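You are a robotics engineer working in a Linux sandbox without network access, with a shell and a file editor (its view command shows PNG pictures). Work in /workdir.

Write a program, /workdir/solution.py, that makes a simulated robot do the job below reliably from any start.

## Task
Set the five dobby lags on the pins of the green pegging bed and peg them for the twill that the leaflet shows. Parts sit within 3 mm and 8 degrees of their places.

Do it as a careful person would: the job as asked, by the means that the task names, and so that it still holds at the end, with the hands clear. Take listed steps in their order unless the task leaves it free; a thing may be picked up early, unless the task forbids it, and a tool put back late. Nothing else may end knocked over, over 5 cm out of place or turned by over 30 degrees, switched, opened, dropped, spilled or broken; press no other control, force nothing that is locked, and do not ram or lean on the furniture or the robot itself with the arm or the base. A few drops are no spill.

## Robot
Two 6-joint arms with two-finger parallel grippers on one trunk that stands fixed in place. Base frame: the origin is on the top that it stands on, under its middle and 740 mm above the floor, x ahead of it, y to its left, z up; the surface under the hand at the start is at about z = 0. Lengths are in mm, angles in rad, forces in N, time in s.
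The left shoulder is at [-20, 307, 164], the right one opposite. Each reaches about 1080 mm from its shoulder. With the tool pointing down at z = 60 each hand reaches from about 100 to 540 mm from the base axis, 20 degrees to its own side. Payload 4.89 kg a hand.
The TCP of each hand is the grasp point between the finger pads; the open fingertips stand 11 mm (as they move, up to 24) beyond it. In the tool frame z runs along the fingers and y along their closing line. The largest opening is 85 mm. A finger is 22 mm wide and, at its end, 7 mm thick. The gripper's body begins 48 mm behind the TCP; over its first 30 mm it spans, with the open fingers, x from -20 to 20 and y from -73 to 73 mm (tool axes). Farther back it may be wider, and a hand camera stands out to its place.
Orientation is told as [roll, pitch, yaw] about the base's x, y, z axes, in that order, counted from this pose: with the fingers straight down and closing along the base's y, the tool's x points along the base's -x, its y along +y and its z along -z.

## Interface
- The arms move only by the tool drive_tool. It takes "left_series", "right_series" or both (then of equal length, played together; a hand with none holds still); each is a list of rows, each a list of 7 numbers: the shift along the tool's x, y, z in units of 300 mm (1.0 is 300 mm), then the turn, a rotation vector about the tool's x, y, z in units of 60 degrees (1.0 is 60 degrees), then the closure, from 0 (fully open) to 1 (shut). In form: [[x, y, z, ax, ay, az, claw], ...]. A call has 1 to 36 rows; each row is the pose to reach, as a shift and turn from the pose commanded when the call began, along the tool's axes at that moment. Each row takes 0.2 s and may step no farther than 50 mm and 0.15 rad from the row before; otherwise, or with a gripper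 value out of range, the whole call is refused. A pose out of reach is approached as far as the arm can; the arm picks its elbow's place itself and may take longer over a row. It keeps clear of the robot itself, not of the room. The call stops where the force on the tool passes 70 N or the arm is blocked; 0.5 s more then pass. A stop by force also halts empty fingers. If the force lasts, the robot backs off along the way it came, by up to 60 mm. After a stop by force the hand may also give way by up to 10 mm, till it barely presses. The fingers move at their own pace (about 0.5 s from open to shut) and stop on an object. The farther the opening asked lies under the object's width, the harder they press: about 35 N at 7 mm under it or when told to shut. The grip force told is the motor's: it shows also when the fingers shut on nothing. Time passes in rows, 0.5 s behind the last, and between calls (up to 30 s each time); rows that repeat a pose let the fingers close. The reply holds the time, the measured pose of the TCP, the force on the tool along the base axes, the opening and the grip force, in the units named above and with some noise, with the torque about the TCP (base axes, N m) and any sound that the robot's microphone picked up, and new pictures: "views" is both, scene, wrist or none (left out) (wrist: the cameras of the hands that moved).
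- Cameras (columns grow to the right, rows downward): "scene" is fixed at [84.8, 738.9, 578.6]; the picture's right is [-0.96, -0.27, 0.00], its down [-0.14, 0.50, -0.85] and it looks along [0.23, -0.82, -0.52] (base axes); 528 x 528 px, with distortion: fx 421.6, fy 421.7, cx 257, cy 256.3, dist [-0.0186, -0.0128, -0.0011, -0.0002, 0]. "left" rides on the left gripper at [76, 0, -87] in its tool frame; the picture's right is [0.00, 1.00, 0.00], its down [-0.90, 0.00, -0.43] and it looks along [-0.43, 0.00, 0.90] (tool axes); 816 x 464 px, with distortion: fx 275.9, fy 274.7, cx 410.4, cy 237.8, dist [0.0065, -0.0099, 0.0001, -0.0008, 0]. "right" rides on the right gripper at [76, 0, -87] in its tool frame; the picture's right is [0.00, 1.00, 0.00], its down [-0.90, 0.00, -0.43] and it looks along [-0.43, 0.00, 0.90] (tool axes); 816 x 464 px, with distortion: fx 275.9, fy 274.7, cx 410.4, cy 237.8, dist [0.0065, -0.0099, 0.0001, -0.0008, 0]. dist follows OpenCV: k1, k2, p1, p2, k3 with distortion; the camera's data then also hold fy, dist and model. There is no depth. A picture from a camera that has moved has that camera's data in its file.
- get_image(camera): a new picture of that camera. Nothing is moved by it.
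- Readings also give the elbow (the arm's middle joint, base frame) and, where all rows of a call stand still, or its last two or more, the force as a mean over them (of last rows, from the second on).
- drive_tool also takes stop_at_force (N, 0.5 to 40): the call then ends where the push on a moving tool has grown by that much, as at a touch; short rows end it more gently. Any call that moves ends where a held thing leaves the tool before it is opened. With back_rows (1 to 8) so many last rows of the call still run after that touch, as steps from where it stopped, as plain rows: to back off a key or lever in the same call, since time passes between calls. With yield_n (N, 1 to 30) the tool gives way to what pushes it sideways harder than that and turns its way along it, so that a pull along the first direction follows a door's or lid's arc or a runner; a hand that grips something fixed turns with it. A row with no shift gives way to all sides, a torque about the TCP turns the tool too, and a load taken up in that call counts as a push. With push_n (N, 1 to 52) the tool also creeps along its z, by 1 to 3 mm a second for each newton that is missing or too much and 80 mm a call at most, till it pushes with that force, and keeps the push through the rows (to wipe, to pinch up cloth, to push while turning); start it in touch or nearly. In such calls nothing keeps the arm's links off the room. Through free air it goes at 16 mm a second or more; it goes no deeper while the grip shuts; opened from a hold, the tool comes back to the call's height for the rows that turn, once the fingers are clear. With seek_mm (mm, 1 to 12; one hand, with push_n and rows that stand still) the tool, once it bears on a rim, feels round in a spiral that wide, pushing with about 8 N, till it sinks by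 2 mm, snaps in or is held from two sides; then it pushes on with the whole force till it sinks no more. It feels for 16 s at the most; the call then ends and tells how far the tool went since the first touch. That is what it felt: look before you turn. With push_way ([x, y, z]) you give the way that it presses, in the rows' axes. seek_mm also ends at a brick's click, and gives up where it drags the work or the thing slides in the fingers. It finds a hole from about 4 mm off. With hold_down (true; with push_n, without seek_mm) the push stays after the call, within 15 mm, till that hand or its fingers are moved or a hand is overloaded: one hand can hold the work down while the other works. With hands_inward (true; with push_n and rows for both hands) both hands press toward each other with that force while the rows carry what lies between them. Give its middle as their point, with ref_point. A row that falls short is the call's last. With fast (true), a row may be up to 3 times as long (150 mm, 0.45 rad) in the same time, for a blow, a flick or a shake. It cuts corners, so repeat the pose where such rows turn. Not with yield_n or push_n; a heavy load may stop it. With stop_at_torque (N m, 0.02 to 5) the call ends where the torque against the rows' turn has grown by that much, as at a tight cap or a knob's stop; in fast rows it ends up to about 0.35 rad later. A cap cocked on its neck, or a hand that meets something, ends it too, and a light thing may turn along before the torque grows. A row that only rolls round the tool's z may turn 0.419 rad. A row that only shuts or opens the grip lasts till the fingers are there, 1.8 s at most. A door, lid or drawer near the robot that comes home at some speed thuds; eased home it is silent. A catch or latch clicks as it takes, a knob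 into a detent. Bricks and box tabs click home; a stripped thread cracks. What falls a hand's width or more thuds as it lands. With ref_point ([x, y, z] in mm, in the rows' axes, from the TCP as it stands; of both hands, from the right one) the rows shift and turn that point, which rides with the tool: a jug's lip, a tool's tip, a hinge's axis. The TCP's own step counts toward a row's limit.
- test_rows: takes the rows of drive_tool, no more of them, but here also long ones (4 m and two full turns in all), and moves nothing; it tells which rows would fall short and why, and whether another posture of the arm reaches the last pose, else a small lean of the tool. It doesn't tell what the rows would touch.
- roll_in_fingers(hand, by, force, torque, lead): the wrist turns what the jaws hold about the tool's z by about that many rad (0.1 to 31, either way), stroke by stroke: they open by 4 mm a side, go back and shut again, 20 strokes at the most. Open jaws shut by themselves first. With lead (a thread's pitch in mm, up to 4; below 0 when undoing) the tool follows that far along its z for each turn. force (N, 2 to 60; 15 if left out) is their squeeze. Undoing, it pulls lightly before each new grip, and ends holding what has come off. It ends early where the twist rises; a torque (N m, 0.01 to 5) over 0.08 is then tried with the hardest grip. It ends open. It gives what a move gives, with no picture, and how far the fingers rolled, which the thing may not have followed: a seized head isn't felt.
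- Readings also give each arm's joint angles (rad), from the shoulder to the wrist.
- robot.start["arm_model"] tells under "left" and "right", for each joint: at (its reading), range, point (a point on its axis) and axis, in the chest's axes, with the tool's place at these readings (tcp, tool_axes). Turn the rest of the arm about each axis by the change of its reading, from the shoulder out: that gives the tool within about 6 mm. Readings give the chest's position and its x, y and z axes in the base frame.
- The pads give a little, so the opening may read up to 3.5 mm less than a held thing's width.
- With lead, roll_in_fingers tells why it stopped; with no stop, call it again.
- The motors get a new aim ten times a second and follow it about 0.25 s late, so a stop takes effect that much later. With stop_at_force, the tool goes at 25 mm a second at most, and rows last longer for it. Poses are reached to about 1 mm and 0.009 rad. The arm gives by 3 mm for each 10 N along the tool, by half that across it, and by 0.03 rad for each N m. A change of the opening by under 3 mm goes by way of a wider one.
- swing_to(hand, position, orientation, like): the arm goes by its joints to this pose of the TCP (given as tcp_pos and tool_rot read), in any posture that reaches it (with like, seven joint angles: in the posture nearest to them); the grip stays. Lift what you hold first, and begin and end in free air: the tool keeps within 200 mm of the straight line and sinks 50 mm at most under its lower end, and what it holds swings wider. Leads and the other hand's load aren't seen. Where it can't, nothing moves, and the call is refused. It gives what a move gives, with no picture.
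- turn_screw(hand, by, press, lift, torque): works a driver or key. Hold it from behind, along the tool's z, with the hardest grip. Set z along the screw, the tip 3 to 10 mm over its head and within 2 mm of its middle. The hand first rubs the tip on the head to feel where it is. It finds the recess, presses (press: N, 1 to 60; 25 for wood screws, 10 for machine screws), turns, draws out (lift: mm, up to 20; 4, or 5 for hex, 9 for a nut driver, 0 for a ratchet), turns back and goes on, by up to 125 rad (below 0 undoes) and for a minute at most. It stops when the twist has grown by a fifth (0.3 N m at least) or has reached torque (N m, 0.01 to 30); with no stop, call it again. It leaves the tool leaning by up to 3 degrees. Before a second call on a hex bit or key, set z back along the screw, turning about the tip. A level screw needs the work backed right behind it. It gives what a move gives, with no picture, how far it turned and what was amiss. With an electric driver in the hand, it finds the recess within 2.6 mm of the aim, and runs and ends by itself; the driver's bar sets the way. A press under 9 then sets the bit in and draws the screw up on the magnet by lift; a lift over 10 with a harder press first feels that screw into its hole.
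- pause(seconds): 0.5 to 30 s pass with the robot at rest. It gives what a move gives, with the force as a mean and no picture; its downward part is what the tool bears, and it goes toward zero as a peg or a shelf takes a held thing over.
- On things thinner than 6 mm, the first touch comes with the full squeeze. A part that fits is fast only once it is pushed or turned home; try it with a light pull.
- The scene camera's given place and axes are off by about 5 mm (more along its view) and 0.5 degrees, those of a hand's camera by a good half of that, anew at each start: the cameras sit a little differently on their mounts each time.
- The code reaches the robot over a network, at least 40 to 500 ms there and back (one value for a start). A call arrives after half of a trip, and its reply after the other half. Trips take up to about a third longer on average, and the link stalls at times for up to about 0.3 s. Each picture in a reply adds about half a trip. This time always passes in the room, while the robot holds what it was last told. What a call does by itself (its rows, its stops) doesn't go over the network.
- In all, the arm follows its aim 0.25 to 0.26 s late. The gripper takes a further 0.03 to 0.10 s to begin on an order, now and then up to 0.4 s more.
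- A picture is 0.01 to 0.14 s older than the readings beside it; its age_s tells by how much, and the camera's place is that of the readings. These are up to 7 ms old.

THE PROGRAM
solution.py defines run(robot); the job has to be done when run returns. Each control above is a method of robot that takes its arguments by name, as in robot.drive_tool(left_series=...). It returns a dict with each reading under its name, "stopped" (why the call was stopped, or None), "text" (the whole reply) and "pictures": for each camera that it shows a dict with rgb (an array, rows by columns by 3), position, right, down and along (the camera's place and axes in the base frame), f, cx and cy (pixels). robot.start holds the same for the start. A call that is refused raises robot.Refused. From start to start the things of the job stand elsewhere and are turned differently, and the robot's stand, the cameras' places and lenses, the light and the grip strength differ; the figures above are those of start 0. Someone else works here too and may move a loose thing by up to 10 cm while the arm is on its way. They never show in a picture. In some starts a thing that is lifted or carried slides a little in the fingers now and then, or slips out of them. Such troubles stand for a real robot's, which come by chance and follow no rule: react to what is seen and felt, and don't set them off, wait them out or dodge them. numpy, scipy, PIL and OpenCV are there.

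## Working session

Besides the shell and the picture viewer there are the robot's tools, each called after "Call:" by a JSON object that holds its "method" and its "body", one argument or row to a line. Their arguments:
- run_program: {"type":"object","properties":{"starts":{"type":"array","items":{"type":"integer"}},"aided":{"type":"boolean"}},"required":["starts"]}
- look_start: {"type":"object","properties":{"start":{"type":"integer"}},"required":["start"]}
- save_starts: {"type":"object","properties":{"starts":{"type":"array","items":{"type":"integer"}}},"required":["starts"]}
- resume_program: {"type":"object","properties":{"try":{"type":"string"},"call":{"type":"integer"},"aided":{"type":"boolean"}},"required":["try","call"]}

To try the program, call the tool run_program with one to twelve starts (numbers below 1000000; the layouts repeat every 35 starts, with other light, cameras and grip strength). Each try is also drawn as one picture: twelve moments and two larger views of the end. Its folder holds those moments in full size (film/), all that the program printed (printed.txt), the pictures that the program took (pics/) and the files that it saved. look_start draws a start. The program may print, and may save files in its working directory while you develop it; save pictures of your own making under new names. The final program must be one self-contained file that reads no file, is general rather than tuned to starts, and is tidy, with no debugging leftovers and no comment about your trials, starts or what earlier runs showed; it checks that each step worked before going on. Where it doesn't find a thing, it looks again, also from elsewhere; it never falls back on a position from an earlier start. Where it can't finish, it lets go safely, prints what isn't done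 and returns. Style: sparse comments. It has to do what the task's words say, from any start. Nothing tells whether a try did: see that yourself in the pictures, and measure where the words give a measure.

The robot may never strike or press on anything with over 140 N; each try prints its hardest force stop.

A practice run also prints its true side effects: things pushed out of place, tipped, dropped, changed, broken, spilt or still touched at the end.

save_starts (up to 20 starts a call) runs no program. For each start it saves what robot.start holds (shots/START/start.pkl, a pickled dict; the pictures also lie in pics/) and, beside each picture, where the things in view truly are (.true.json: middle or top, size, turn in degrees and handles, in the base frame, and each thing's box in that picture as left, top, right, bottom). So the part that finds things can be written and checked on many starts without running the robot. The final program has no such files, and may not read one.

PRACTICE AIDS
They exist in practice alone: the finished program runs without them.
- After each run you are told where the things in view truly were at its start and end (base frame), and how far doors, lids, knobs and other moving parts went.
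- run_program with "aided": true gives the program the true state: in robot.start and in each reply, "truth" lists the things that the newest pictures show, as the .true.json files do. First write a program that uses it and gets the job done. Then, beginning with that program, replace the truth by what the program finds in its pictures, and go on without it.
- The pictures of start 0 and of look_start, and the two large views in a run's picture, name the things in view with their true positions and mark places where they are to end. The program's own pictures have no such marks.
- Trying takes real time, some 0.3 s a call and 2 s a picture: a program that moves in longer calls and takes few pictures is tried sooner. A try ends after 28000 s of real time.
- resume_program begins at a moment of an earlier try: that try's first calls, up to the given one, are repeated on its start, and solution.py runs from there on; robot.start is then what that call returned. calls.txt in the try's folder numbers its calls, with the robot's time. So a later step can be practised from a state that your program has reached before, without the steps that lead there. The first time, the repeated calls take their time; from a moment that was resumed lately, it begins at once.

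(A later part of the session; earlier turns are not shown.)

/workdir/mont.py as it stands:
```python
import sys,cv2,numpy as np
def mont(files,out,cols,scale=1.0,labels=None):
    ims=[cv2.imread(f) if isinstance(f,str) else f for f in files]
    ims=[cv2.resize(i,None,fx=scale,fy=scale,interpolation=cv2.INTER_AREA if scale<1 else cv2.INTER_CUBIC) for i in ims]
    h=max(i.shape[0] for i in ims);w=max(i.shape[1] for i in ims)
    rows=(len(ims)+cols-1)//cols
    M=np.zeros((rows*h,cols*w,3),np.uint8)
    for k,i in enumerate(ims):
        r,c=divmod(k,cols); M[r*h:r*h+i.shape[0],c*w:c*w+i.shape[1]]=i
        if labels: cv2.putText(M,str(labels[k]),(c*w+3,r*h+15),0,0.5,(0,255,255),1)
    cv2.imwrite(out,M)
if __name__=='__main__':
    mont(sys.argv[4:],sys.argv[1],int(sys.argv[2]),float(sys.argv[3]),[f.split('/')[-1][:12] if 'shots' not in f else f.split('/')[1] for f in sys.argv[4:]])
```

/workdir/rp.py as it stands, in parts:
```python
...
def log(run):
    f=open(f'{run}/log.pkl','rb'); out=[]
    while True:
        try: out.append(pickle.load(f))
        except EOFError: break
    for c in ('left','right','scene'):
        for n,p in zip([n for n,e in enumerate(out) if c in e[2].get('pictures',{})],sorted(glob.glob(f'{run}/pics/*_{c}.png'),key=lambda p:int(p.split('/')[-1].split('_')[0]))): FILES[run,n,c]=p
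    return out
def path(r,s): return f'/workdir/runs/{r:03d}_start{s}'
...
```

```bash
cd /workdir && cat src/m_motion.py
```

```text
# ---------------------------------------------------------------- motion

FLOOR = 62  # all that lies or stands on the bench is lower than this
PARKS = [(angle, (470, 380), (400, 340), (340, 340)) for angle in (22, 8, -6, -19, -30, 45, 70)] + [
    (angle, (360, 480), (340, 420), (320, 340)) for angle in (22, -6, -30, -50, 45, 70)]


def other_hand(hand):
    return HANDS[hand == "left"]


def half_space(axis, at):
    """Everything beyond the plane where axis . point = at."""
    return Solid(frame(axis * at, np.roll(axis, 1), axis), (-4000, -4000, 0), (4000, 4000, 4000))


def back_wall(x):
    """The wall behind the bench, with its shelf and the slanting struts under that."""
    slant = unit((0.64, 0, 0.77))
    return [half_space(X, x), Solid(pose(), (x - 230, -4000, 720), (x, 4000, 2000)),
            half_space(slant, slant @ (x, 0, 590))]


def room_solids(leaflet, side_wall=None):
    """The leaflet with its stand, the wall to the right and the wall behind."""
    if leaflet is None:
        return [Solid(pose(), (380, -700, 0), (900, 700, 280)), half_space(-Y, 500), *back_wall(625)]
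    half = SHEET_WIDTH / 2
    return [Solid(leaflet @ SHEET, (-half, -20, -90), (half, SHEET_HEIGHT, 0)),
            Solid(leaflet, (80, -half, 0), (200, half, 130)),
            half_space(-Y, max(500, 600 - leaflet[1, 3]) if side_wall is None else -side_wall),
            *back_wall(leaflet[0, 3] + 195)]


def straight(A, B, step=42):
    """Poses from A (left out) to B along a line."""
    length, angle = apart(A, B)
    share = np.linspace(0, 1, int(max(length / step, angle / 0.12)) + 2)[1:, None]
    T = np.tile(A, (len(share), 1, 1))
    turn = Rotation.from_matrix(A[:3, :3].T @ B[:3, :3]).as_rotvec()
    T[:, :3, :3] = A[:3, :3] @ Rotation.from_rotvec(share * turn).as_matrix()
    return shifted(T, share * (B - A)[:3, 3])


def above(T, load=None):
    """The tool's poses lifted to the height of free travel: upward, or backward from under a foot's rim."""
    points = apply(T, gripper_points(20, 16))
    low = points[..., 2].min(-1)
    if load is not None:
        low = np.minimum(low, apply(T, load.core)[..., 2].min(-1) - load.radius)
    tips = apply(T, corners((-11, -25, TIP), (11, 25, TIP))) * (1, 1, 0) + 50 * Z
    under = (gap_to_feet(tips).min(-1) < 12) & (T[..., 2, 2] < -0.4)
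    up = np.where(under[..., None], -T[..., :3, 2], Z - T[..., 2:3, 1] * T[..., :3, 1])
    return shifted(T, up * (np.maximum(FLOOR + 4 - low, 0) / up[..., 2])[..., None])


class Arm:
    """One arm: its commanded pose, its grip, and paths that keep clear of the room."""

    def __init__(self, bot, hand):
        self.bot, self.hand = bot, hand
        self.aim = self.pose
        self.claw = 0.0
        self.load = None
        self.failures = []

    @property
    def pose(self):
        return measured_pose(self.bot.reply, self.hand)

    @property
    def opening(self):
        return self.bot.reply[self.hand + "_opening"]

    @property
    def force(self):
        return np.array(self.bot.reply[self.hand + "_contact_force"])

    @property
    def joints(self):
        return joints(self.bot.reply, self.hand)

    @property
    def links(self):
        return forward(self.hand, self.joints)[1:]

    @property
    def other(self):
        return self.bot.arms[other_hand(self.hand)]

    def gaps(self, q, opening=85, load=None, other=None):
        """Room to spare at the joint angles q, to all there is; the last column is the hand's to the floor.

        The load's pose is given in the tool frame. Of several postures of the other arm the best counts.
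        """
        T, a, b = forward(self.hand, q)
        i, j, gap = SELF_GAPS
        own = segment_distance(a[:, i], b[:, i], a[:, j], b[:, j]) - RADII[i] - RADII[j] - gap
        trunk = segment_distance(a[:, 2:, None], b[:, 2:, None], *TRUNK[:2]) - RADII[2:, None] - TRUNK[2] - 6
        share = np.linspace(0, 1, 7)[:, None]
        points = [(a[:, 3:9, None] * share + b[:, 3:9, None] * (1 - share)).reshape(len(q), -1, 3),
                  apply(T, gripper_points(10 * round(opening / 10), 16))]
        radii = [np.repeat(RADII[3:9] + 8, 7), np.zeros(points[1].shape[1])]
        own, trunk = own.min(1), np.minimum(trunk.min((1, 2)), gap_to_feet(points[1]).min(1) - 8)
        across = np.full((len(q), 1), 99.0) if other is None else link_gap((a[:, None], b[:, None]), other) - 38
        if load is not None:
            points.append(apply(T, load.core[0] * share + load.core[1] * (1 - share)))
            radii.append(np.full(7, load.radius))
            c, d = points[2][:, :1], points[2][:, -1:]
            own = np.minimum(own, (segment_distance(a[:, :7], b[:, :7], c, d) - RADII[:7] - load.radius).min(1))
            posts = np.c_[segment_distance(c, d, POSTS, POSTS + 100 * Z) - POST_RADII,
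                          segment_distance(c, d, *TRUNK[:2]) - 25]
            trunk = np.minimum(trunk, posts.min(1) - load.radius)
            if other is not None:
                across = np.minimum(across, (segment_distance(c[:, None], d[:, None], *other) - RADII).min(-1)
                                    - load.radius - 10)
        points, radii = np.concatenate(points, 1), np.concatenate(radii)
        solids = [(s.distance(points) - radii).min(1) - 10 for s in self.bot.room]
        heights = points[..., 2] - radii - FLOOR
        return np.stack([own, trunk, *solids, across.max(1), heights[:, :42].min(1) + 15, heights[:, 42:].min(1)], 1)

    def spare(self, poses, opening=85, load=None, other=None, low=False):
        """The least room to spare at each pose; low poses may lie under the floor of free travel."""
        q = inverse(self.hand, poses)
        ok = ~np.isnan(q).any(1)
        result = np.full(len(poses), -999.0)
        if ok.any():
            result[ok] = self.gaps(q[ok], opening, load)[:, :-1 if low else None].min(1)
        ok = result > 0
        if other is not None and ok.any():
            result[ok] = self.gaps(q[ok], opening, load, other)[:, :-1 if low else None].min(1)
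        return result

    def effort(self, poses, start=None):
        change = inverse(self.hand, poses) - (self.joints if start is None else start)
        return np.nan_to_num(np.abs(change) @ (1.5, 1, 1, 1, 1.5, 0.5), nan=99)

    def dislike(self, poses):
        """A cost for being near poses at which something went wrong."""
        return sum(ramp(length, 60, 30) * (0.7 + 2.5 * ramp(angle, 0.7, 0.25))
                   for length, angle in (apart(poses, T) for T in self.failures))

    def leg(self, A, B, by_joints):
        """Twice as many poses from A to B as rows are needed, turning as the joints would."""
        qa, qb = inverse(self.hand, np.array([A, B]), slack=0.06)
        if np.isnan(qa + qb).any():
            return None

        def poses(n):
            share = np.linspace(0, 1, n + 1)[:, None]
            T = forward(self.hand, qa + share * (qb - qa))[0]
            if not by_joints:
                T[:, :3, 3] = A[:3, 3] + share * (B - A)[:3, 3]
            return T

        trial = poses(16)
        lengths, angles = apart(trial[1:], trial[:-1])
        return poses(2 * int(16 * max(lengths.max() / 44, angles.max() / 0.122) + 1))

    def route(self, goal, other, start=None):
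        """Rows from the commanded pose to the goal, or None."""
        start = self.aim if start is None else start
        opening = max(self.opening, 85 * (1 - self.claw))
        ends = inverse(self.hand, np.array([start, goal]), slack=0.06)
        if np.isnan(ends).any():
            return None
        first, last = self.gaps(ends, opening, self.load, other)
        if last[:-1].min() < -1.5:
            return None
        least = np.minimum(0, np.minimum(first, last) - 1)

        def clear(A, B):
            for by_joints in (False, True):
                T = self.leg(A, B, by_joints)
                if T is None:
                    return None
                q = inverse(self.hand, T, slack=0.06)
                if np.abs(np.diff(q, axis=0)).max() < 0.3 and (
                        self.gaps(q, opening, self.load, other) >= least).all():
                    return T[2::2]
            return None

        def through(*stops):
            legs = []
            for A, B in zip((start,) + stops, stops + (goal,)):
                legs.append(clear(A, B))
                if legs[-1] is None:
                    return None
            return np.concatenate(legs)

        def ways():
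            yield ()
            for z in (170, 260, 380):
                high = [shifted(T, Z * max(z - T[2, 3], 0)) for T in (start, goal)]
                yield from ((high[0],), (high[1],), tuple(high))
            random = np.random.default_rng(0)
            for k in range(150):
                hub = ends.mean(0) + random.normal(size=6) * (0.4, 0.25, 0.3, 0.3, 0.2, 0.6)
                hub = forward(self.hand, np.clip(hub, JOINT_LOW, JOINT_HIGH))[0]
                if self.spare(hub[None], opening, self.load, other)[0] > 0:
                    yield (hub,) if k % 2 else (shifted(start, 90 * Z), hub, shifted(goal, 90 * Z))

        return next((rows for rows in (through(*stops) for stops in ways()) if rows is not None), None)

    def parks(self):
        """Poses to wait at, the best first: in each direction the first that there is room for."""
        poses = np.array([pose(shoulder(self.hand) * (1, 1, 0), (0, 0, SIDE[self.hand] * np.radians(angle)))
                          @ tool_pose((reach, 0, z)) for angle, *rings in PARKS for reach, z in rings])
        ok = ((self.spare(poses) > 0) & (self.dislike(poses) < 2)).reshape(len(PARKS), -1)
        return poses[(ok & (ok.cumsum(1) == 1)).ravel()]

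    def parked_links(self):
        return forward(self.hand, inverse(self.hand, self.parks()))[1:]

    def go_to_park(self, goal):
        if apart(goal, self.aim)[0] > 10:
            rows = self.route(goal, self.other.links)
            if rows is None:
                return False
            self.drive(rows)
        if self.bot.reply["stopped"] and apart(goal, self.pose)[0] > 10:
            self.failures.append(goal)
        return apart(goal, self.pose)[0] < 15

    def park(self):
        return any(self.go_to_park(goal) for goal in self.parks())

    def travel(self, goal, then=(), look=False):
        """Goes to the goal through free air; the other arm makes way for that and for the poses in then."""
        needed = forward(self.hand, inverse(self.hand, np.array([goal, *then]), slack=0.06))[1:]

        def way(other):
            return self.route(goal, other) if (link_gap(needed, other) > 37).all() else None

        rows = way(self.other.links)
        for retreat in (False, True):
            if rows is None and (not retreat or self.park()):
                for park in self.other.parks():
                    found = way(forward(self.other.hand, inverse(self.other.hand, park))[1:])
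                    if found is not None and self.other.go_to_park(park):
                        rows = found
                        break
        view = None if rows is None else self.drive(rows, look=look)
        if apart(self.pose, goal)[0] > 10 or apart(self.pose, goal)[1] > 0.05 or (look and view is None):
            self.failures.append(goal)
            raise Trouble(f"the {self.hand} hand did not get to its goal")
        return view

    def drive(self, poses, look=False, **options):
        """Runs through the poses, one a row; gives the picture at their end if asked."""
        poses = np.concatenate([poses] + [poses[-1:]] * look)
        while len(poses):
            steps = np.linalg.inv(self.aim) @ poses[:36]
            turns = Rotation.from_matrix(steps[:, :3, :3]).as_rotvec()
            n = next((k for k, turn in enumerate(turns) if norm(turn) > 2), len(steps))
            rows = np.c_[steps[:n, :3, 3] / 300, turns[:n] / (np.pi / 3), np.full(n, self.claw)].tolist()
            if look and n == len(poses):
                options["views"] = "wrist"
            self.bot.reply = self.bot.robot.drive_tool(**{self.hand + "_series": rows}, **options)
            if not self.follow(poses[n - 1], options):
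                return None
            poses = poses[n:]
        return self.bot.view(self.hand, self.bot.reply) if look else None

    def follow(self, target, options):
        """Keeps track of the commanded pose, which the measured one shows only in steps."""
        stopped, pose_now = self.bot.reply["stopped"], self.pose
        pressed = norm(self.force) > 3
        way = (target - self.aim)[:3, 3]
        length, angle = apart(target, pose_now)
        if stopped and "stop_at_force" in options and norm(way) > 1:
            gone = (pose_now[:3, 3] - 0.3 * self.force * pressed - self.aim[:3, 3]) @ unit(way)
            self.aim = shifted(target, unit(way) * (min(gone, norm(way)) - norm(way)))
        elif stopped or "push_n" in options or (not pressed and (length > 9 or angle > 0.045)):
            self.aim = pose_now
            return False
        else:
            gain = np.repeat([min(0.25 + norm(way) / 800, 0.6), 0.2], 3) * (not pressed)
            self.aim = target @ nudge(gain * difference(target, pose_now))
        return not stopped

    def slide(self, goal, step=42, **options):
        return self.drive(straight(self.aim, goal, step), **options)

    def feel(self, goal, force, step=4):
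        """Goes toward the goal till something is in the way; tells how far short of it the hand stays."""
        way = unit((goal - self.aim)[:3, 3])
        self.slide(goal, step, stop_at_force=force)
        return (goal - self.pose)[:3, 3] @ way

    def settle(self, goal):
        for _ in range(3):
            length, angle = apart(self.pose, goal)
            if length > 0.8 or angle > 0.006:
                self.aim = self.aim @ nudge(0.7 * difference(self.aim, self.pose))
                self.drive(goal[None])

    def rise(self, look=False):
        """Lifts the hand and its load to the height of free travel."""
        return self.slide(above(self.aim, self.load), 12, look=look)

    def grip(self, opening):
        self.claw = 1 - opening / 85
        self.drive(self.aim[None])


class Bot:
    def __init__(self, robot):
        self.robot, self.reply = robot, robot.start
        self.cameras = {name: Camera() for name in HANDS + ("scene",)}
        self.room = room_solids(None)
        self.arms = {hand: Arm(self, hand) for hand in HANDS}

    def view(self, name, reply=None):
        if reply is None:
            reply = dict(self.reply, pictures=self.robot.get_image(camera=name)["pictures"])
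        return View(name, reply, self.cameras[name])
```

```bash
cd /workdir && cat src/n_plan.py src/c_leaflet.py exp/log.py rp.py
```

```text
# ---------------------------------------------------------------- what is where

@dataclass(eq=False)
class Place:
    """Where a part belongs, in the bed's frame."""
    kind: type
    colour: str
    at: tuple
    name: str
    filled: bool = False


class Bench:
    """What is known of the things on the bench."""

    def __init__(self):
        self.area = self.bed = self.rack = self.board = None
        self.places = [Place(Lag, "wood", (0, y, LAG_TOP), f"lag {row + 1}") for row, y in enumerate(ROW_Y)]
        self.loose = []

    def seat(self, place):
        return place.kind(place.colour, self.bed @ pose(place.at))

    def seated(self, kind=Part):
        return [self.seat(p) for p in self.places if p.filled and issubclass(p.kind, kind)]

    def open_places(self, part):
        """Those that the part can go to now: pegs wait till all lags are set."""
        waiting = [p for p in self.places if not p.filled]
        return [p for p in waiting if p.colour == part.colour and p.kind is waiting[0].kind]

    def solids(self, without=None):
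        """All that a hand may meet low down; flat tops are set a little low, as they may be skimmed."""
        solids = [Solid(self.bed, (-122, -110, -9), (122, 110, BED_TOP - 1.5))]
        solids += [Solid(self.bed @ pose(pin), (0, 0, 0), (0, 0, 11), 3.5) for pin in PINS]
        if self.board is not None:
            solids.append(Solid(self.board, (-121, -136, -9), (121, 136, PLATE - 1.5)))
        if self.rack is not None:
            solids.append(Solid(self.rack, (-95, -125, -33), (95, 125, PLATE - RACK_TOP - 1.5)))
            solids += [Solid(self.rack, (-80, y - 11, -33), (80, y + 11, -0.5)) for y in RACK_HOLES[:4, 1]]
        return solids + [part.solid() for part in self.seated() + self.loose if part is not without]

    def floor(self, points):
        """The height of the bench, or of the board where that lies."""
        return 0 * points[..., 2] if self.board is None else PLATE * within(self.board, points, (120, 135))

    def in_the_way(self, part):
        """Whether it lies over one of the places to be filled next."""
        waiting = [self.seat(p) for p in self.places if not p.filled]
        return any(segment_distance(*seat.core, *part.core) < seat.radius + part.radius + 8
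                   for seat in waiting if type(seat) is type(waiting[0]))

    def shows_seated(self, place, views):
        for view in views:
            view.hide([self.seat(p).pieces[0] for p in self.places if p.filled and p.kind is Peg and p is not place])
        return self.seat(place).sits(views)

    def enter(self, part):
        """Lists a part that was seen, instead of what was known there."""
        same = [p for p in self.loose if p.meets(part)]
        part.tries = max(p.tries for p in same + [part])
        self.loose = [p for p in self.loose if p not in same]
        for place in self.places:
            if self.seat(place).matches(part):
                place.filled = True
                return
        self.loose.append(part)

    def notice(self, views, area, kinds=(Lag, Peg)):
        """Renews the list of loose parts from what the views show of the area; gives the parts seen."""
        def shown(part):
            return area.holds(part.middle) and sum(
                v.sample(v.free(area.leaflet), part.middle) > 0.99 for v in views) > 1

        found = find_lags(views, area, self.bed, self.seated(Lag)) if Lag in kinds else []
        found += find_pegs(views, area, self.seated(Peg)) if Peg in kinds else []
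        found = [part for part in found if shown(part) or not nearest(self.loose, part, 30)]
        self.loose = [p for p in self.loose if not (isinstance(p, kinds) and shown(p) and p.cover(views) < 0.3)]
        for part in found:
            self.enter(part)
        return found


def nearest(parts, part, reach):
    near = [p for p in parts if p.colour == part.colour and norm(p.middle - part.middle) < reach]
    return min(near, key=lambda p: norm(p.middle - part.middle), default=None)


# ---------------------------------------------------------------- choosing grasps

@dataclass
class Stop:
    """A pose at which an arm takes a part or lets it go."""
    cost: float
    arm: Arm
    T: np.ndarray
    opening: float
    width: float
    place: Place = None


def clearance(points, solids):
    """The least distance of each set of points from the solids and the bench, up to 5 mm."""
    result = np.minimum(points[..., 2].min(1) + 1.5, 5)
    owner, column = np.nonzero(points[..., 2] < 80)
    points = points[owner, column]
    low, high = points.min(0, initial=9999) - 5, points.max(0, initial=-9999) + 5
    for solid in solids:
        if (solid.centre + solid.extent > low).all() and (solid.centre - solid.extent < high).all():
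            near = np.flatnonzero(np.abs(points[:, 0] - solid.centre[0]) < solid.extent[0] + 5)
            near = near[(np.abs(points[near, 1:] - solid.centre[1:]) < solid.extent[1:] + 5).all(1)]
            np.minimum.at(result, owner[near], solid.distance(points[near]))
    return result


@lru_cache(None)
def swept_points(opening, width):
    """Points on the gripper as it is open and as it holds a part."""
    fingers = [skin(*box, 4) for box in gripper_boxes(width)[:8]]
    return np.vstack([gripper_points(opening, 4), *fingers])


def stops(arm, poses, costs, opening, width, solids, load=None, start=None, extra=np.zeros((0, 3)), places=None):
    """Yields the poses at which the arm has room to work, the cheapest first."""
    points = np.vstack([swept_points(opening, width), extra])
    effort = arm.effort(poses, start)
    costs = costs + 0.1 * effort + arm.dislike(above(poses)) + np.maximum(-SIDE[arm.hand] * poses[:, 1, 3], 0) / 400
    order = [k for k in np.argsort(costs) if effort[k] < 99]
    ready, other = [], arm.other.parked_links()
    for first in range(0, len(order), 24):
        chunk = np.array(order[first:first + 24])
        while ready and ready[0][0] <= costs[chunk[0]]:
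            yield heapq.heappop(ready)[2]
        spare = np.minimum(arm.spare(poses[chunk], opening, load, other, low=True),
                           arm.spare(above(poses[chunk], load), opening, load, other))
        chunk, spare = chunk[spare > 0], spare[spare > 0]
        for k, gap, clear in zip(chunk, spare, clearance(apply(poses[chunk], points), solids) if len(chunk) else []):
            if clear > 0.2:
                cost = costs[k] + 1.5 * max(2.5 - clear, 0) + 0.3 * (5 - clear) + 0.4 * max(3 - gap, 0)
                heapq.heappush(ready, (cost, k, Stop(cost, arm, poses[k], opening, width, places and places[k])))
    yield from (stop for _, _, stop in sorted(ready))


def way_in(bench, arm, held, places, solids, start=None):
    """The best pose at which to let a held part into one of the places, or None."""
    short = max(held.ledge + 0.7 - tip_height(np.linalg.inv(held.T)), 0)
    if not places or short > 5:
        return None
    places, spins = zip(*product(places, held.spins))
    poses = np.array([bench.bed @ pose(np.add(p.at, short * Z), (0, 0, spin)) for p, spin in zip(places, spins)])
    costs = np.full(len(poses), 0.25 * short)
    return next(stops(arm, poses @ np.linalg.inv(held.T), costs, held.width + 5, held.width, solids, held, start,
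                      places=places), None)


def ways_aside(bench, arm, held, width, solids, start=None):
    """Yields poses at which to lay a held part down in an open spot."""
    x, y, yaw = combinations(np.arange(190, bench.area.high[0] - 240, 50), np.arange(-500, 501, 50),
                             np.arange(12) * np.pi / 6)
    spots = np.c_[x, y, bench.floor(np.c_[x, y, 0 * x])]
    room = np.min([s.distance(spots + 9 * Z) for s in solids if s.centre[2] + s.extent[2] > PLATE], 0)
    turns = tool_turns(0 * yaw + np.clip(held.level_lean(), -0.6, 0.6), yaw, held.tipping_roll())
    low = apply(turns[0], np.vstack([swept_points(width + 8, width), *held.pieces]))[:, 2].min()
    poses = shifted(turns, spots + (0.5 - low) * Z - apply(turns, [held.middle])[:, 0] * (1, 1, 0))
    margin = np.vstack([held.core[0] * t + held.core[1] * (1 - t) + 22 * np.outer([1, -1], way) @ turns[0, :3, :3]
                        for t in np.linspace(0, 1, 20) for way in (X, Y)])
    costs = (140 - np.minimum(room, 140)) / 25 + norm(spots - (330, 0, 0)) / 300
    return stops(arm, poses[room > 35], costs[room > 35], width + 8, width, solids, held, start, margin)


def best_grasp(part, arms, solids, onward, suits=lambda poses, width: np.full(len(poses), True)):
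    """The cheapest grasp together with what onward(arm, held part, width, joints) makes of it, or None."""
    lists = [stops(arm, poses[ok], costs[ok] + extra, width + margin, width, solids)
             for poses, costs, width in part.grasps() for ok in [suits(poses, width)] if ok.any()
             for arm in arms for margin, extra in ((18, 0), (8, 1), (4.5, 2.5))]
    best, total, known = None, np.inf, {}
    for grasp in heapq.merge(*lists, key=lambda stop: stop.cost):
        held = part.seen_from(grasp.T).gripped()
        key = (grasp.arm, tuple(np.round(held.core.ravel())))
        if grasp.cost + 0.5 > total or len(known) > (40 if best is None else 12):
            break
        if key not in known:
            known[key] = then = onward(grasp.arm, held, grasp.width, inverse(grasp.arm.hand, grasp.T))
            if then is not None and grasp.cost + then.cost < total:
                best, total = replace(grasp, place=then.place), grasp.cost + then.cost
    return best


def direct_grasp(bench, part, arms, solids):
    """A grasp with which the part can be put straight into a place."""
    def suits(poses, width):
        central = norm(apply(poses, [TIP * Z])[:, 0] - part.middle) < 90
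        return (width == part.width) & central & (poses[:, :3, 2] @ part.T[:3, 2] < -0.55)

    places = bench.open_places(part)
    return best_grasp(part, arms, solids, lambda arm, held, width, start: way_in(
        bench, arm, held, places, solids, start), suits) if places else None


def choose_grasp(bench, part, arms, solids):
    """A direct grasp if there is one, else one with which to lay the part where it is easier to take."""
    def suits(poses, width):
        return np.abs([part.seen_from(T).level_lean() for T in poses]) < 1.05

    def aside(arm, held, width, start):
        return next(ways_aside(bench, arm, held, width, solids, start), None)

    return direct_grasp(bench, part, arms, solids) or best_grasp(part, arms, solids, aside, suits)


def choose_spot(bench, arm, width, arms):
    """Where to lay the held part down, if it may be so that it can be taken on from there."""
    solids = bench.solids()
    spots = list(islice(ways_aside(bench, arm, arm.load, width, solids), 30))
    for spot in spots:
        part = arm.load.at(spot.T @ arm.load.T)
        part = part.at_rest(bench.floor(part.middle))
        if not bench.open_places(part) or direct_grasp(bench, part, arms, solids):
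            return spot
    return spots[0] if spots else None


def choose_push(bench, part, arms, solids):
    """Where to set the fingers and how far to move them, to push the part to where it can be taken; or None.

    The fingers push shut, or astride a lag with one of them in the gap beside it.
    """
    points = np.vstack([np.vstack(part.pieces), part.middle])
    ways = [sign * unit(axis * (1, 1, 0)) for axis in (part.axis, bench.bed[:3, 0]) for sign in (1, -1)]
    for length, way in product((45, 70, 100, 135, 170, 210, 250), ways):
        steps = np.outer(np.linspace(0, length, length // 8), way)
        if norm(way) < 0.5 or clearance(points + steps[:, None], solids).min() < -2:
            continue
        behind = part.middle + way * (((points - part.middle) @ way).min() - 15) - 2 * Z
        options = []
        for arm, (opening, sides) in product(arms, ((0, both_ways(2, 4)), (29, (18, 20, 22, -18, -20, -22)))):
            side, flip = combinations(sides, (0, np.pi))
            turns = tool_turns(0 * side, heading(way) + flip)
            for stop in stops(arm, shifted(turns, behind + side[:, None] * turns[:, :3, 1]), 0 * side, opening,
                              opening, solids):
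                path = shifted(np.tile(stop.T, (len(steps), 1, 1)), steps)
                clear = clearance(apply(path, gripper_points(opening, 4)), solids).min()
                reached = arm.spare(np.vstack([path, above(path)]), opening, None, arm.other.parked_links(), low=True)
                if clear > 0.2 and reached.min() > 0:
                    options.append(replace(stop, cost=stop.cost - clear))
        moved = part.at(shifted(part.T, steps[-1] - 4 * way))
        if clearance(np.vstack(moved.pieces)[None] - 3 * Z, solids)[0] > 0:
            moved = moved.at_rest(bench.floor(moved.middle))
        if options and choose_grasp(bench, moved, arms, solids):
            return min(options, key=lambda stop: stop.cost), steps[-1]
    return None


# ---------------------------------------------------------------- the leaflet
# Its frame lies on the bench under the middle of its lower edge, with x pointing behind it.

SHEET = pose((0, 0, 2)) @ frame((0, 0, 0), -Y, (-np.sin(1.053), 0, np.cos(1.053)))
SHEET_WIDTH, SHEET_HEIGHT = 420, 301
DARK_PANELS = ([(44, 13), (159, 13), (159, 116), (44, 116)],
               [(-156, 127), (-31, 113), (-47, 14), (-172, 28)],
               [(-178, 236), (-79, 225), (-92, 145), (-192, 157)],
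               [(-38, 234), (50, 220), (40, 145), (-51, 156)])


def leaflet_pieces(leaflet):
    return [apply(leaflet @ SHEET, corners((a, b, 0), (a + 71, b + 76, 0)))
            for a, b in product(range(-213, 213, 71), range(-2, 302, 76))]


def sheet_samples(step):
    """Points on the sheet, and 1 where it is paper or 0 where a picture is printed."""
    points = np.array(list(product(np.arange(-200, 201, step), np.arange(5, 245, step), [0.0])))
    inside = np.array([[cv2.pointPolygonTest(np.float32(panel), (float(a), float(b)), True)
                        for panel in DARK_PANELS] for a, b, _ in points]).max(1)
    keep = (points[:, 0] < 70) | (points[:, 1] < 120)
    return apply(SHEET, points[keep]), ramp(inside[keep], 2, -2)


def leaflet_match(views, places, step, blur):
    """For each of the places (x, y, yaw), how well the sheet's pattern fits the views."""
    points, paper = sheet_samples(step)
    layers = [(v, cv2.GaussianBlur(v.layer("paper"), (0, 0), blur), v.free()) for v in views]

    def match(places):
        c, s = np.cos(places[:, 2:]), np.sin(places[:, 2:])
        world = np.stack([places[:, :1] + c * points[:, 0] - s * points[:, 1],
                          places[:, 1:2] + s * points[:, 0] + c * points[:, 1], points[:, 2] + 0 * c], -1)
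        total, weight = 0, 0.3
        for view, light, free in layers:
            pixels = view.project(world)
            w, a = sample(free, pixels), sample(light, pixels)
            n = w.sum(1, keepdims=True) + 1e-6
            a, b = a - dot(w, a)[:, None] / n, paper - dot(w, paper)[:, None] / n
            share = n[:, 0] / len(points)
            total += share * dot(w * a, b) / np.sqrt((dot(w * a, a) + 0.02 * n[:, 0]) * dot(w * b, b) + 1e-6)
            weight += share
        return total / weight

    scores = np.concatenate([match(chunk) for chunk in np.array_split(places, len(places) // 2000 + 1)])
    best = minimize(lambda p: -match(p[None])[0], places[scores.argmax()], method="Nelder-Mead", options=dict(
        initial_simplex=places[scores.argmax()] + np.vstack([np.zeros(3), np.diag([4, 4, 0.03])]), xatol=0.05))
    return best.x, -best.fun


def find_leaflet(views, near=None):
    if near is None:
        places = np.array(list(product(range(330, 700, 10), range(-400, 401, 12), np.arange(-0.36, 0.37, 0.09))))
        place = leaflet_match(views, places, 21, 2.5)[0]
    else:
        place = np.array([near[0, 3], near[1, 3], np.arctan2(near[1, 0], near[0, 0])])
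    (x, y, yaw), score = leaflet_match(views, place[None], 5, 1.0)
    return pose((x, y, 0), (0, 0, yaw)), score


def read_plan(view, leaflet):
    """The colour for each (row, hole) that takes a peg, from the picture of the bed from above; None if unclear."""
    cells = list(product(range(ROWS), range(HOLES)))
    centres = np.array([(55.5 + 13.2 * hole, 32 + 19.05 * row, 0) for row, hole in cells])
    middle = np.array([(0, 0, 0), X, -X, Y, -Y])
    beside = np.array([6.2 * X, -6.2 * X, 4.6 * Y, -4.6 * Y])

    def seen(image, offsets):
        return view.sample(image, apply(leaflet @ SHEET, centres[:, None] + offsets)).mean(1)

    rgb = view.layer("rgb")
    steps = np.arange(-5, 5.1, 0.5)
    shift = max(np.array(list(product(steps, steps, [0]))),
                key=lambda shift: (seen(rgb, beside + shift) - seen(rgb, middle + shift))[:, :2].sum())
    tint = np.log(seen(rgb, middle + shift) + 8)
    blue, red = (tint @ (-1, 0, 1) - 0.2) / 0.12, (tint @ (1, -2, 1) - 0.38) / 0.08
    plan = {cell: "blue" if b > 0 else "red" for cell, b, r in zip(cells, blue, red) if max(b, r) > 0}
    clear = (np.abs(np.maximum(blue, red)) > 1).all() and seen(view.free(), beside + shift).min() > 0.99
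    return plan if plan and clear and seen(view.layer("wood"), beside[:2] + shift).mean() > 0.75 else None
import pickle, time
STATE = {}
class Logged:
    def __init__(s,r):
        s.r=r; s.start=r.start; s.Refused=r.Refused; s.f=open('log.pkl','wb'); s.n=0; s.put('start',{},r.start)
    def put(s,n,kw,rep):
        rep=dict(rep); rep['pictures']={k:{a:b for a,b in p.items() if a!='rgb'} for k,p in rep.get('pictures',{}).items()}
        pickle.dump((n,kw,rep),s.f); s.f.flush()
    def __getattr__(s,n):
        def call(**kw):
            try: rep=getattr(s.r,n)(**kw)
            except s.r.Refused as e:
                print('REFUSED',n,e); s.n+=1; s.put(n,kw,dict(refused=str(e))); raise
            s.n+=1; STATE['n']=s.n; s.put(n,kw,rep)
            if 'short' in rep.get('text',''): print('SHORT',s.n,[l for l in rep['text'].split('\n') if 'short' in l])
            return rep
        return call
def logged(r): return r if type(r).__name__=='Replay' else Logged(r)
def show(x):
    if isinstance(x,np.ndarray) and x.shape==(4,4):
        return '<%.1f %.1f %.1f tilt %.0f yaw %.1f>'%(*x[:3,3],np.degrees(np.arccos(np.clip(x[2,2],-1,1))),np.degrees(np.arctan2(x[1,0],x[0,0])))
    if isinstance(x,np.ndarray):
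        if x.shape==(6,): x=np.r_[x[:3],np.degrees(x[3:])]
        return '['+' '.join('%.2f'%v if abs(v)<.5 else '%.1f'%v for v in x.ravel())+']'
    if isinstance(x,(float,np.floating)): return '%.2f'%x
    return str(x)[:110]
def debug(*a):
    line=' '.join([str(STATE.get('n',STATE.get('m',0))),*map(show,a)])
    if 'n' not in STATE or a[0][:3].isupper(): print(line[:100] if 'n' in STATE else line,flush=True)
    if 'n' in STATE:
        with open('debug.txt','a') as f: f.write(line+'\n')
def remember(leaflet,room,bench):
    if 'n' in STATE: pickle.dump(dict(leaflet=leaflet,bed=bench.bed,rack=bench.rack,board=bench.board,room=[(s.T,s.half) for s in room],loose=[(p.colour,p.T) for p in bench.loose]),open('world.pkl','wb'))
def truth_of(bot,part):
    c=apply(part.T,[(0,0,-8 if isinstance(part,Lag) else 2.5)])[0]
    if 'n' in STATE and 'fits' not in STATE: STATE['fits']=open('fits.pkl','wb')
    if 'n' in STATE: pickle.dump((STATE['n'],part.colour,part.T,{h:(c_.error,c_.cast) for h,c_ in bot.cameras.items()}),STATE['fits']); STATE['fits'].flush()
    if norm(c)==0: return ''
    ts=[t for t in bot.reply.get('truth',[]) if part.colour in t['name']]
    if not ts: return ''
    t=min(ts,key=lambda t:norm(c-t['centre'])); return '' if norm(c-t['centre'])>(60 if isinstance(part,Lag) else 24) else 'TRUE '+show((t['centre']-c)@part.T[:3,:3])+' tilt %s'%t['tilt']
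"""Replays a run's log through the current code, as long as the calls agree."""
import pickle,sys,cv2,numpy as np,glob
sys.path.insert(0,'/workdir')
import sol
from sol import *
from mont import mont
FILES={}
def log(run):
    f=open(f'{run}/log.pkl','rb'); out=[]
    while True:
        try: out.append(pickle.load(f))
        except EOFError: break
    for c in ('left','right','scene'):
        for n,p in zip([n for n,e in enumerate(out) if c in e[2].get('pictures',{})],sorted(glob.glob(f'{run}/pics/*_{c}.png'),key=lambda p:int(p.split('/')[-1].split('_')[0]))): FILES[run,n,c]=p
    return out
def path(r,s): return f'/workdir/runs/{r:03d}_start{s}'
def withpics(run,n,rep):
    rep=dict(rep); rep['pictures']={k:dict(p,rgb=np.ascontiguousarray(cv2.imread(FILES[run,n,k])[...,::-1])) for k,p in rep.get('pictures',{}).items()}
    return rep
class End(BaseException): pass
class Replay:
    class Refused(Exception): pass
    def __init__(s,run,until=10**9,strict=True):
        s.run=run; s.L=log(run); s.n=0; s.until=until; s.start=withpics(run,0,s.L[0][2]); s.strict=strict
    def __getattr__(s,name):
        def call(**kw):
            if s.n+1>min(s.until,len(s.L)-1): raise End('end at %d'%s.n)
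            n,k,rep=s.L[s.n+1]
            same=n==name and k.keys()==kw.keys() and all(np.shape(k[a])==np.shape(kw[a]) and np.allclose(k[a],kw[a],atol=2e-3) for a in k if 'series' in a)
            if not same and s.strict: raise End('diverged at %d'%(s.n+1))
            s.n+=1; sol.STATE['m']=s.n
            if 'refused' in rep: raise s.Refused(rep['refused'])
            return withpics(s.run,s.n,rep)
        return call
def bgr(v): return np.ascontiguousarray(np.clip(v,0,255).astype(np.uint8)[...,::-1])
def fits(run):
    f=open(f'{run}/fits.pkl','rb'); out=[]
    while True:
        try: out.append(pickle.load(f))
        except EOFError: return out
def cameras(run):
    c={}
    for h,(e,cast) in fits(run)[0][3].items():
        c[h]=Camera(); c[h].error=e; c[h].cast=cast
    return c
def view_of(run,L,n,cams):
    rep=withpics(run,n,L[n][2]); h=list(rep['pictures'])[0]; return View(h,rep,cams[h])
```

```bash
cd /workdir && R=runs/021_start203 && awk '$1>=1560 && $1<=1600' $R/debug.txt && python3 - <<'E'
from rp import *
L=log(path(21,203))
for n in range(1582,1594):
    nm,k,r=L[n]
    h='left' if 'left_series' in k else 'right'
    print(n,h,len(k.get(h+'_series',[])),np.round(k[h+'_series'][-1],3),{a:b for a,b in k.items() if 'series' not in a},r[h+'_tcp_pos'],np.round(r[h+'_tool_rot'],2),r[h+'_contact_force'],r[h+'_opening'],r['stopped'])
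for n in range(1586,1570,-1):
    if L[n][2].get('truth'):
        for t in L[n][2]['truth']: print(n,t['name'],t['centre'],t.get('tilt'),t.get('turn'))
        break
E
```

```text
1560   pitch 0.65 [-0.9 0.9 3.2 -0.07 -4.0 0.6]
1560   load 24.00 [0.00 0.00 0.00] TRUE [0.6 0.15 -1.1] tilt 2
1560   bed 0.75 [-2.4 -0.19 0.00 0.00 0.00 0.8]
1562   bed again 0.51 [-0.17 0.19 0.00 0.00 0.00 -0.05]
1563   pitch 0.64 [-0.9 0.7 3.3 -0.06 -4.1 0.5]
1563   load 24.00 [0.00 0.00 0.00] TRUE [0.48 0.27 -1.2] tilt 2
1567   near [0.06 -0.36 -0.35 -0.29 -0.25 0.41]
1568   in lag 1 0.99 [0.14 0.8 1.1] [-0.30 0.8 0.10] stopped in row 8 (right hand): the force on the tool changed by as much as was asked; the commanded pose now l
1571   check lag 1 TRUE [-1.6 0.33 0.00] tilt 0
1571   sits [-0.10 -0.07 1.1 -0.00 -0.31 0.00] [0.9 0.8 0.9]
1573   bed again 0.74 [0.05 -0.10 0.00 0.00 0.00 0.7]
1573   check lag 1 TRUE [-2.5 0.45 0.00] tilt 0
1573   sits [-0.02 0.07 1.2 -0.00 -1.7 -0.00] [0.8 0.7 0.7]
1575   sits [-1.1 0.04 1.5 -0.00 -0.50 -0.00] [0.9 0.8 0.7]
1575   closer True
1575   check lag 2 TRUE [-3.3 0.46 0.00] tilt 0
1575   sits [-0.45 0.26 1.3 -0.00 -1.8 -0.00] [0.9 0.8 0.8]
1577   sits [-1.5 0.25 1.9 -0.00 -0.8 -0.00] [0.9 0.8 0.7]
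1577   closer False
1577 TROUBLE lag 2 does not sit None
1583 inspect wood <319.8 -153.9 30.8 tilt 5 yaw 89.3> 0.72
1583 take right 4.05 32 24 <319.2 -197.3 51.3 tilt 175 yaw 89.3> lag 2
1584   hover 0.74 [1.6 0.03 -0.07]
1587   down 1.40 [-0.20 0.40 0.10] [0.09 -0.03 -1.4 -0.16 -0.12 0.24]
1588   shut 0.10 [-0.5 -0.30 1.8]
1589 TROUBLE the fingers did not shut on it None
1595 inspect wood <320.6 -154.0 30.8 tilt 5 yaw 89.1> 0.71
1595 take right 4.81 32 24 <319.9 -197.3 51.6 tilt 175 yaw -90.9> lag 2
1597   hover 0.69 [0.5 -0.7 0.08]
1582 right 4 [ 0.065 -0.012  0.289  0.001  0.    -0.003  0.659] {'views': 'wrist'} [263.1, -167.4, 140.3] [ 0.    0.   -1.57] [-1.1, -0.2, -0.8] 28.7 None
1583 right 4 [ 0.001  0.368  0.002  0.     0.    -0.     0.659] {'views': 'wrist'} [374.0, -166.2, 138.8] [ 0.    0.   -1.57] [0.1, -0.1, -0.6] 28.7 None
1584 right 3 [-0.102 -0.184  0.161  0.    -0.079  0.014  0.624] {'views': 'wrist'} [318.0, -196.9, 88.5] [ 0.   -0.08 -1.58] [-0.8, 0.6, 0.3] 31.9 None
1585 right 1 [-0.001  0.003 -0.005  0.003  0.001  0.003  0.624] {} [320.5, -197.6, 90.7] [-0.   -0.08 -1.59] [0.1, 0.6, -0.1] 31.9 None
1586 right 1 [ 0.001 -0.003  0.001 -0.004  0.001 -0.002  0.624] {} [319.3, -197.1, 90.4] [ 0.   -0.08 -1.59] [-0.1, 0.2, -0.4] 31.9 None
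1587 right 10 [ 0.011 -0.     0.13   0.     0.    -0.001  0.624] {'stop_at_force': 5} [319.2, -197.1, 52.7] [ 0.   -0.08 -1.59] [-0.2, 0.4, 0.1] 31.9 None
1588 right 1 [ 0.  0.  0.  0.  0. -0.  1.] {} [318.3, -196.7, 56.6] [-0.   -0.08 -1.57] [-0.5, -0.3, 1.8] 0.1 stopped in row 1 (right hand): the force on the tool passed its limit at 70 N (the readings are from after the stop); the commanded pose is now the measured one
1589 right 1 [ 0.     0.    -0.    -0.     0.    -0.     0.624] {} [318.3, -196.7, 56.5] [-0.   -0.08 -1.57] [0.5, 0.2, 0.1] 31.8 None
1590 left 1 [ 0.    -0.     0.     0.    -0.     0.     0.794] {} [496.8, 595.9, 378.4] [0.   0.   0.38] [0.1, -0.3, 0.0] 17.1 None
1591 right 3 [-0.009  0.    -0.112 -0.     0.    -0.     0.624] {} [317.2, -196.4, 90.2] [-0.   -0.08 -1.57] [-0.1, -0.7, -0.6] 31.8 None
1592 right 5 [-0.002  0.27  -0.451 -0.004  0.075 -0.003  0.624] {'views': 'wrist'} [400.6, -188.5, 224.5] [ 0.   -0.   -1.57] [-0.1, 0.4, 0.9] 31.8 None
1593 right 5 [ 0.003 -0.535 -0.001  0.001  0.001 -0.     0.624] {'views': 'wrist'} [240.7, -185.7, 225.1] [ 0.   -0.   -1.57] [0.1, 0.6, 0.5] 31.8 None
1586 pegging bed [349.0, -153.0, 16.0] 0 None
1586 wooden lag [360.0, -154.0, 24.0] 0 None
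1586 wooden lag [440.0, -152.0, 24.0] 0 None
1586 wooden lag [280.0, -154.0, 24.0] 0 None
1586 wooden lag [400.0, -153.0, 24.0] 0 None
1586 wooden lag [320.0, -153.0, 24.0] 0 None
1586 blue dobby peg [320.0, -139.0, 35.0] 0 None
1586 blue dobby peg [440.0, -82.0, 35.0] 0 None
1586 blue dobby peg [401.0, -196.0, 35.0] 0 None
1586 blue dobby peg [441.0, -194.0, 35.0] 0 None
1586 red dobby peg [401.0, -224.0, 35.0] 0 None
1586 blue dobby peg [401.0, -167.0, 35.0] 0 None
1586 blue dobby peg [320.0, -111.0, 35.0] 0 None
1586 blue dobby peg [280.0, -168.0, 35.0] 0 None
1586 blue dobby peg [360.0, -168.0, 35.0] 0 None
1586 red dobby peg [320.0, -223.0, 35.0] 0 None
```

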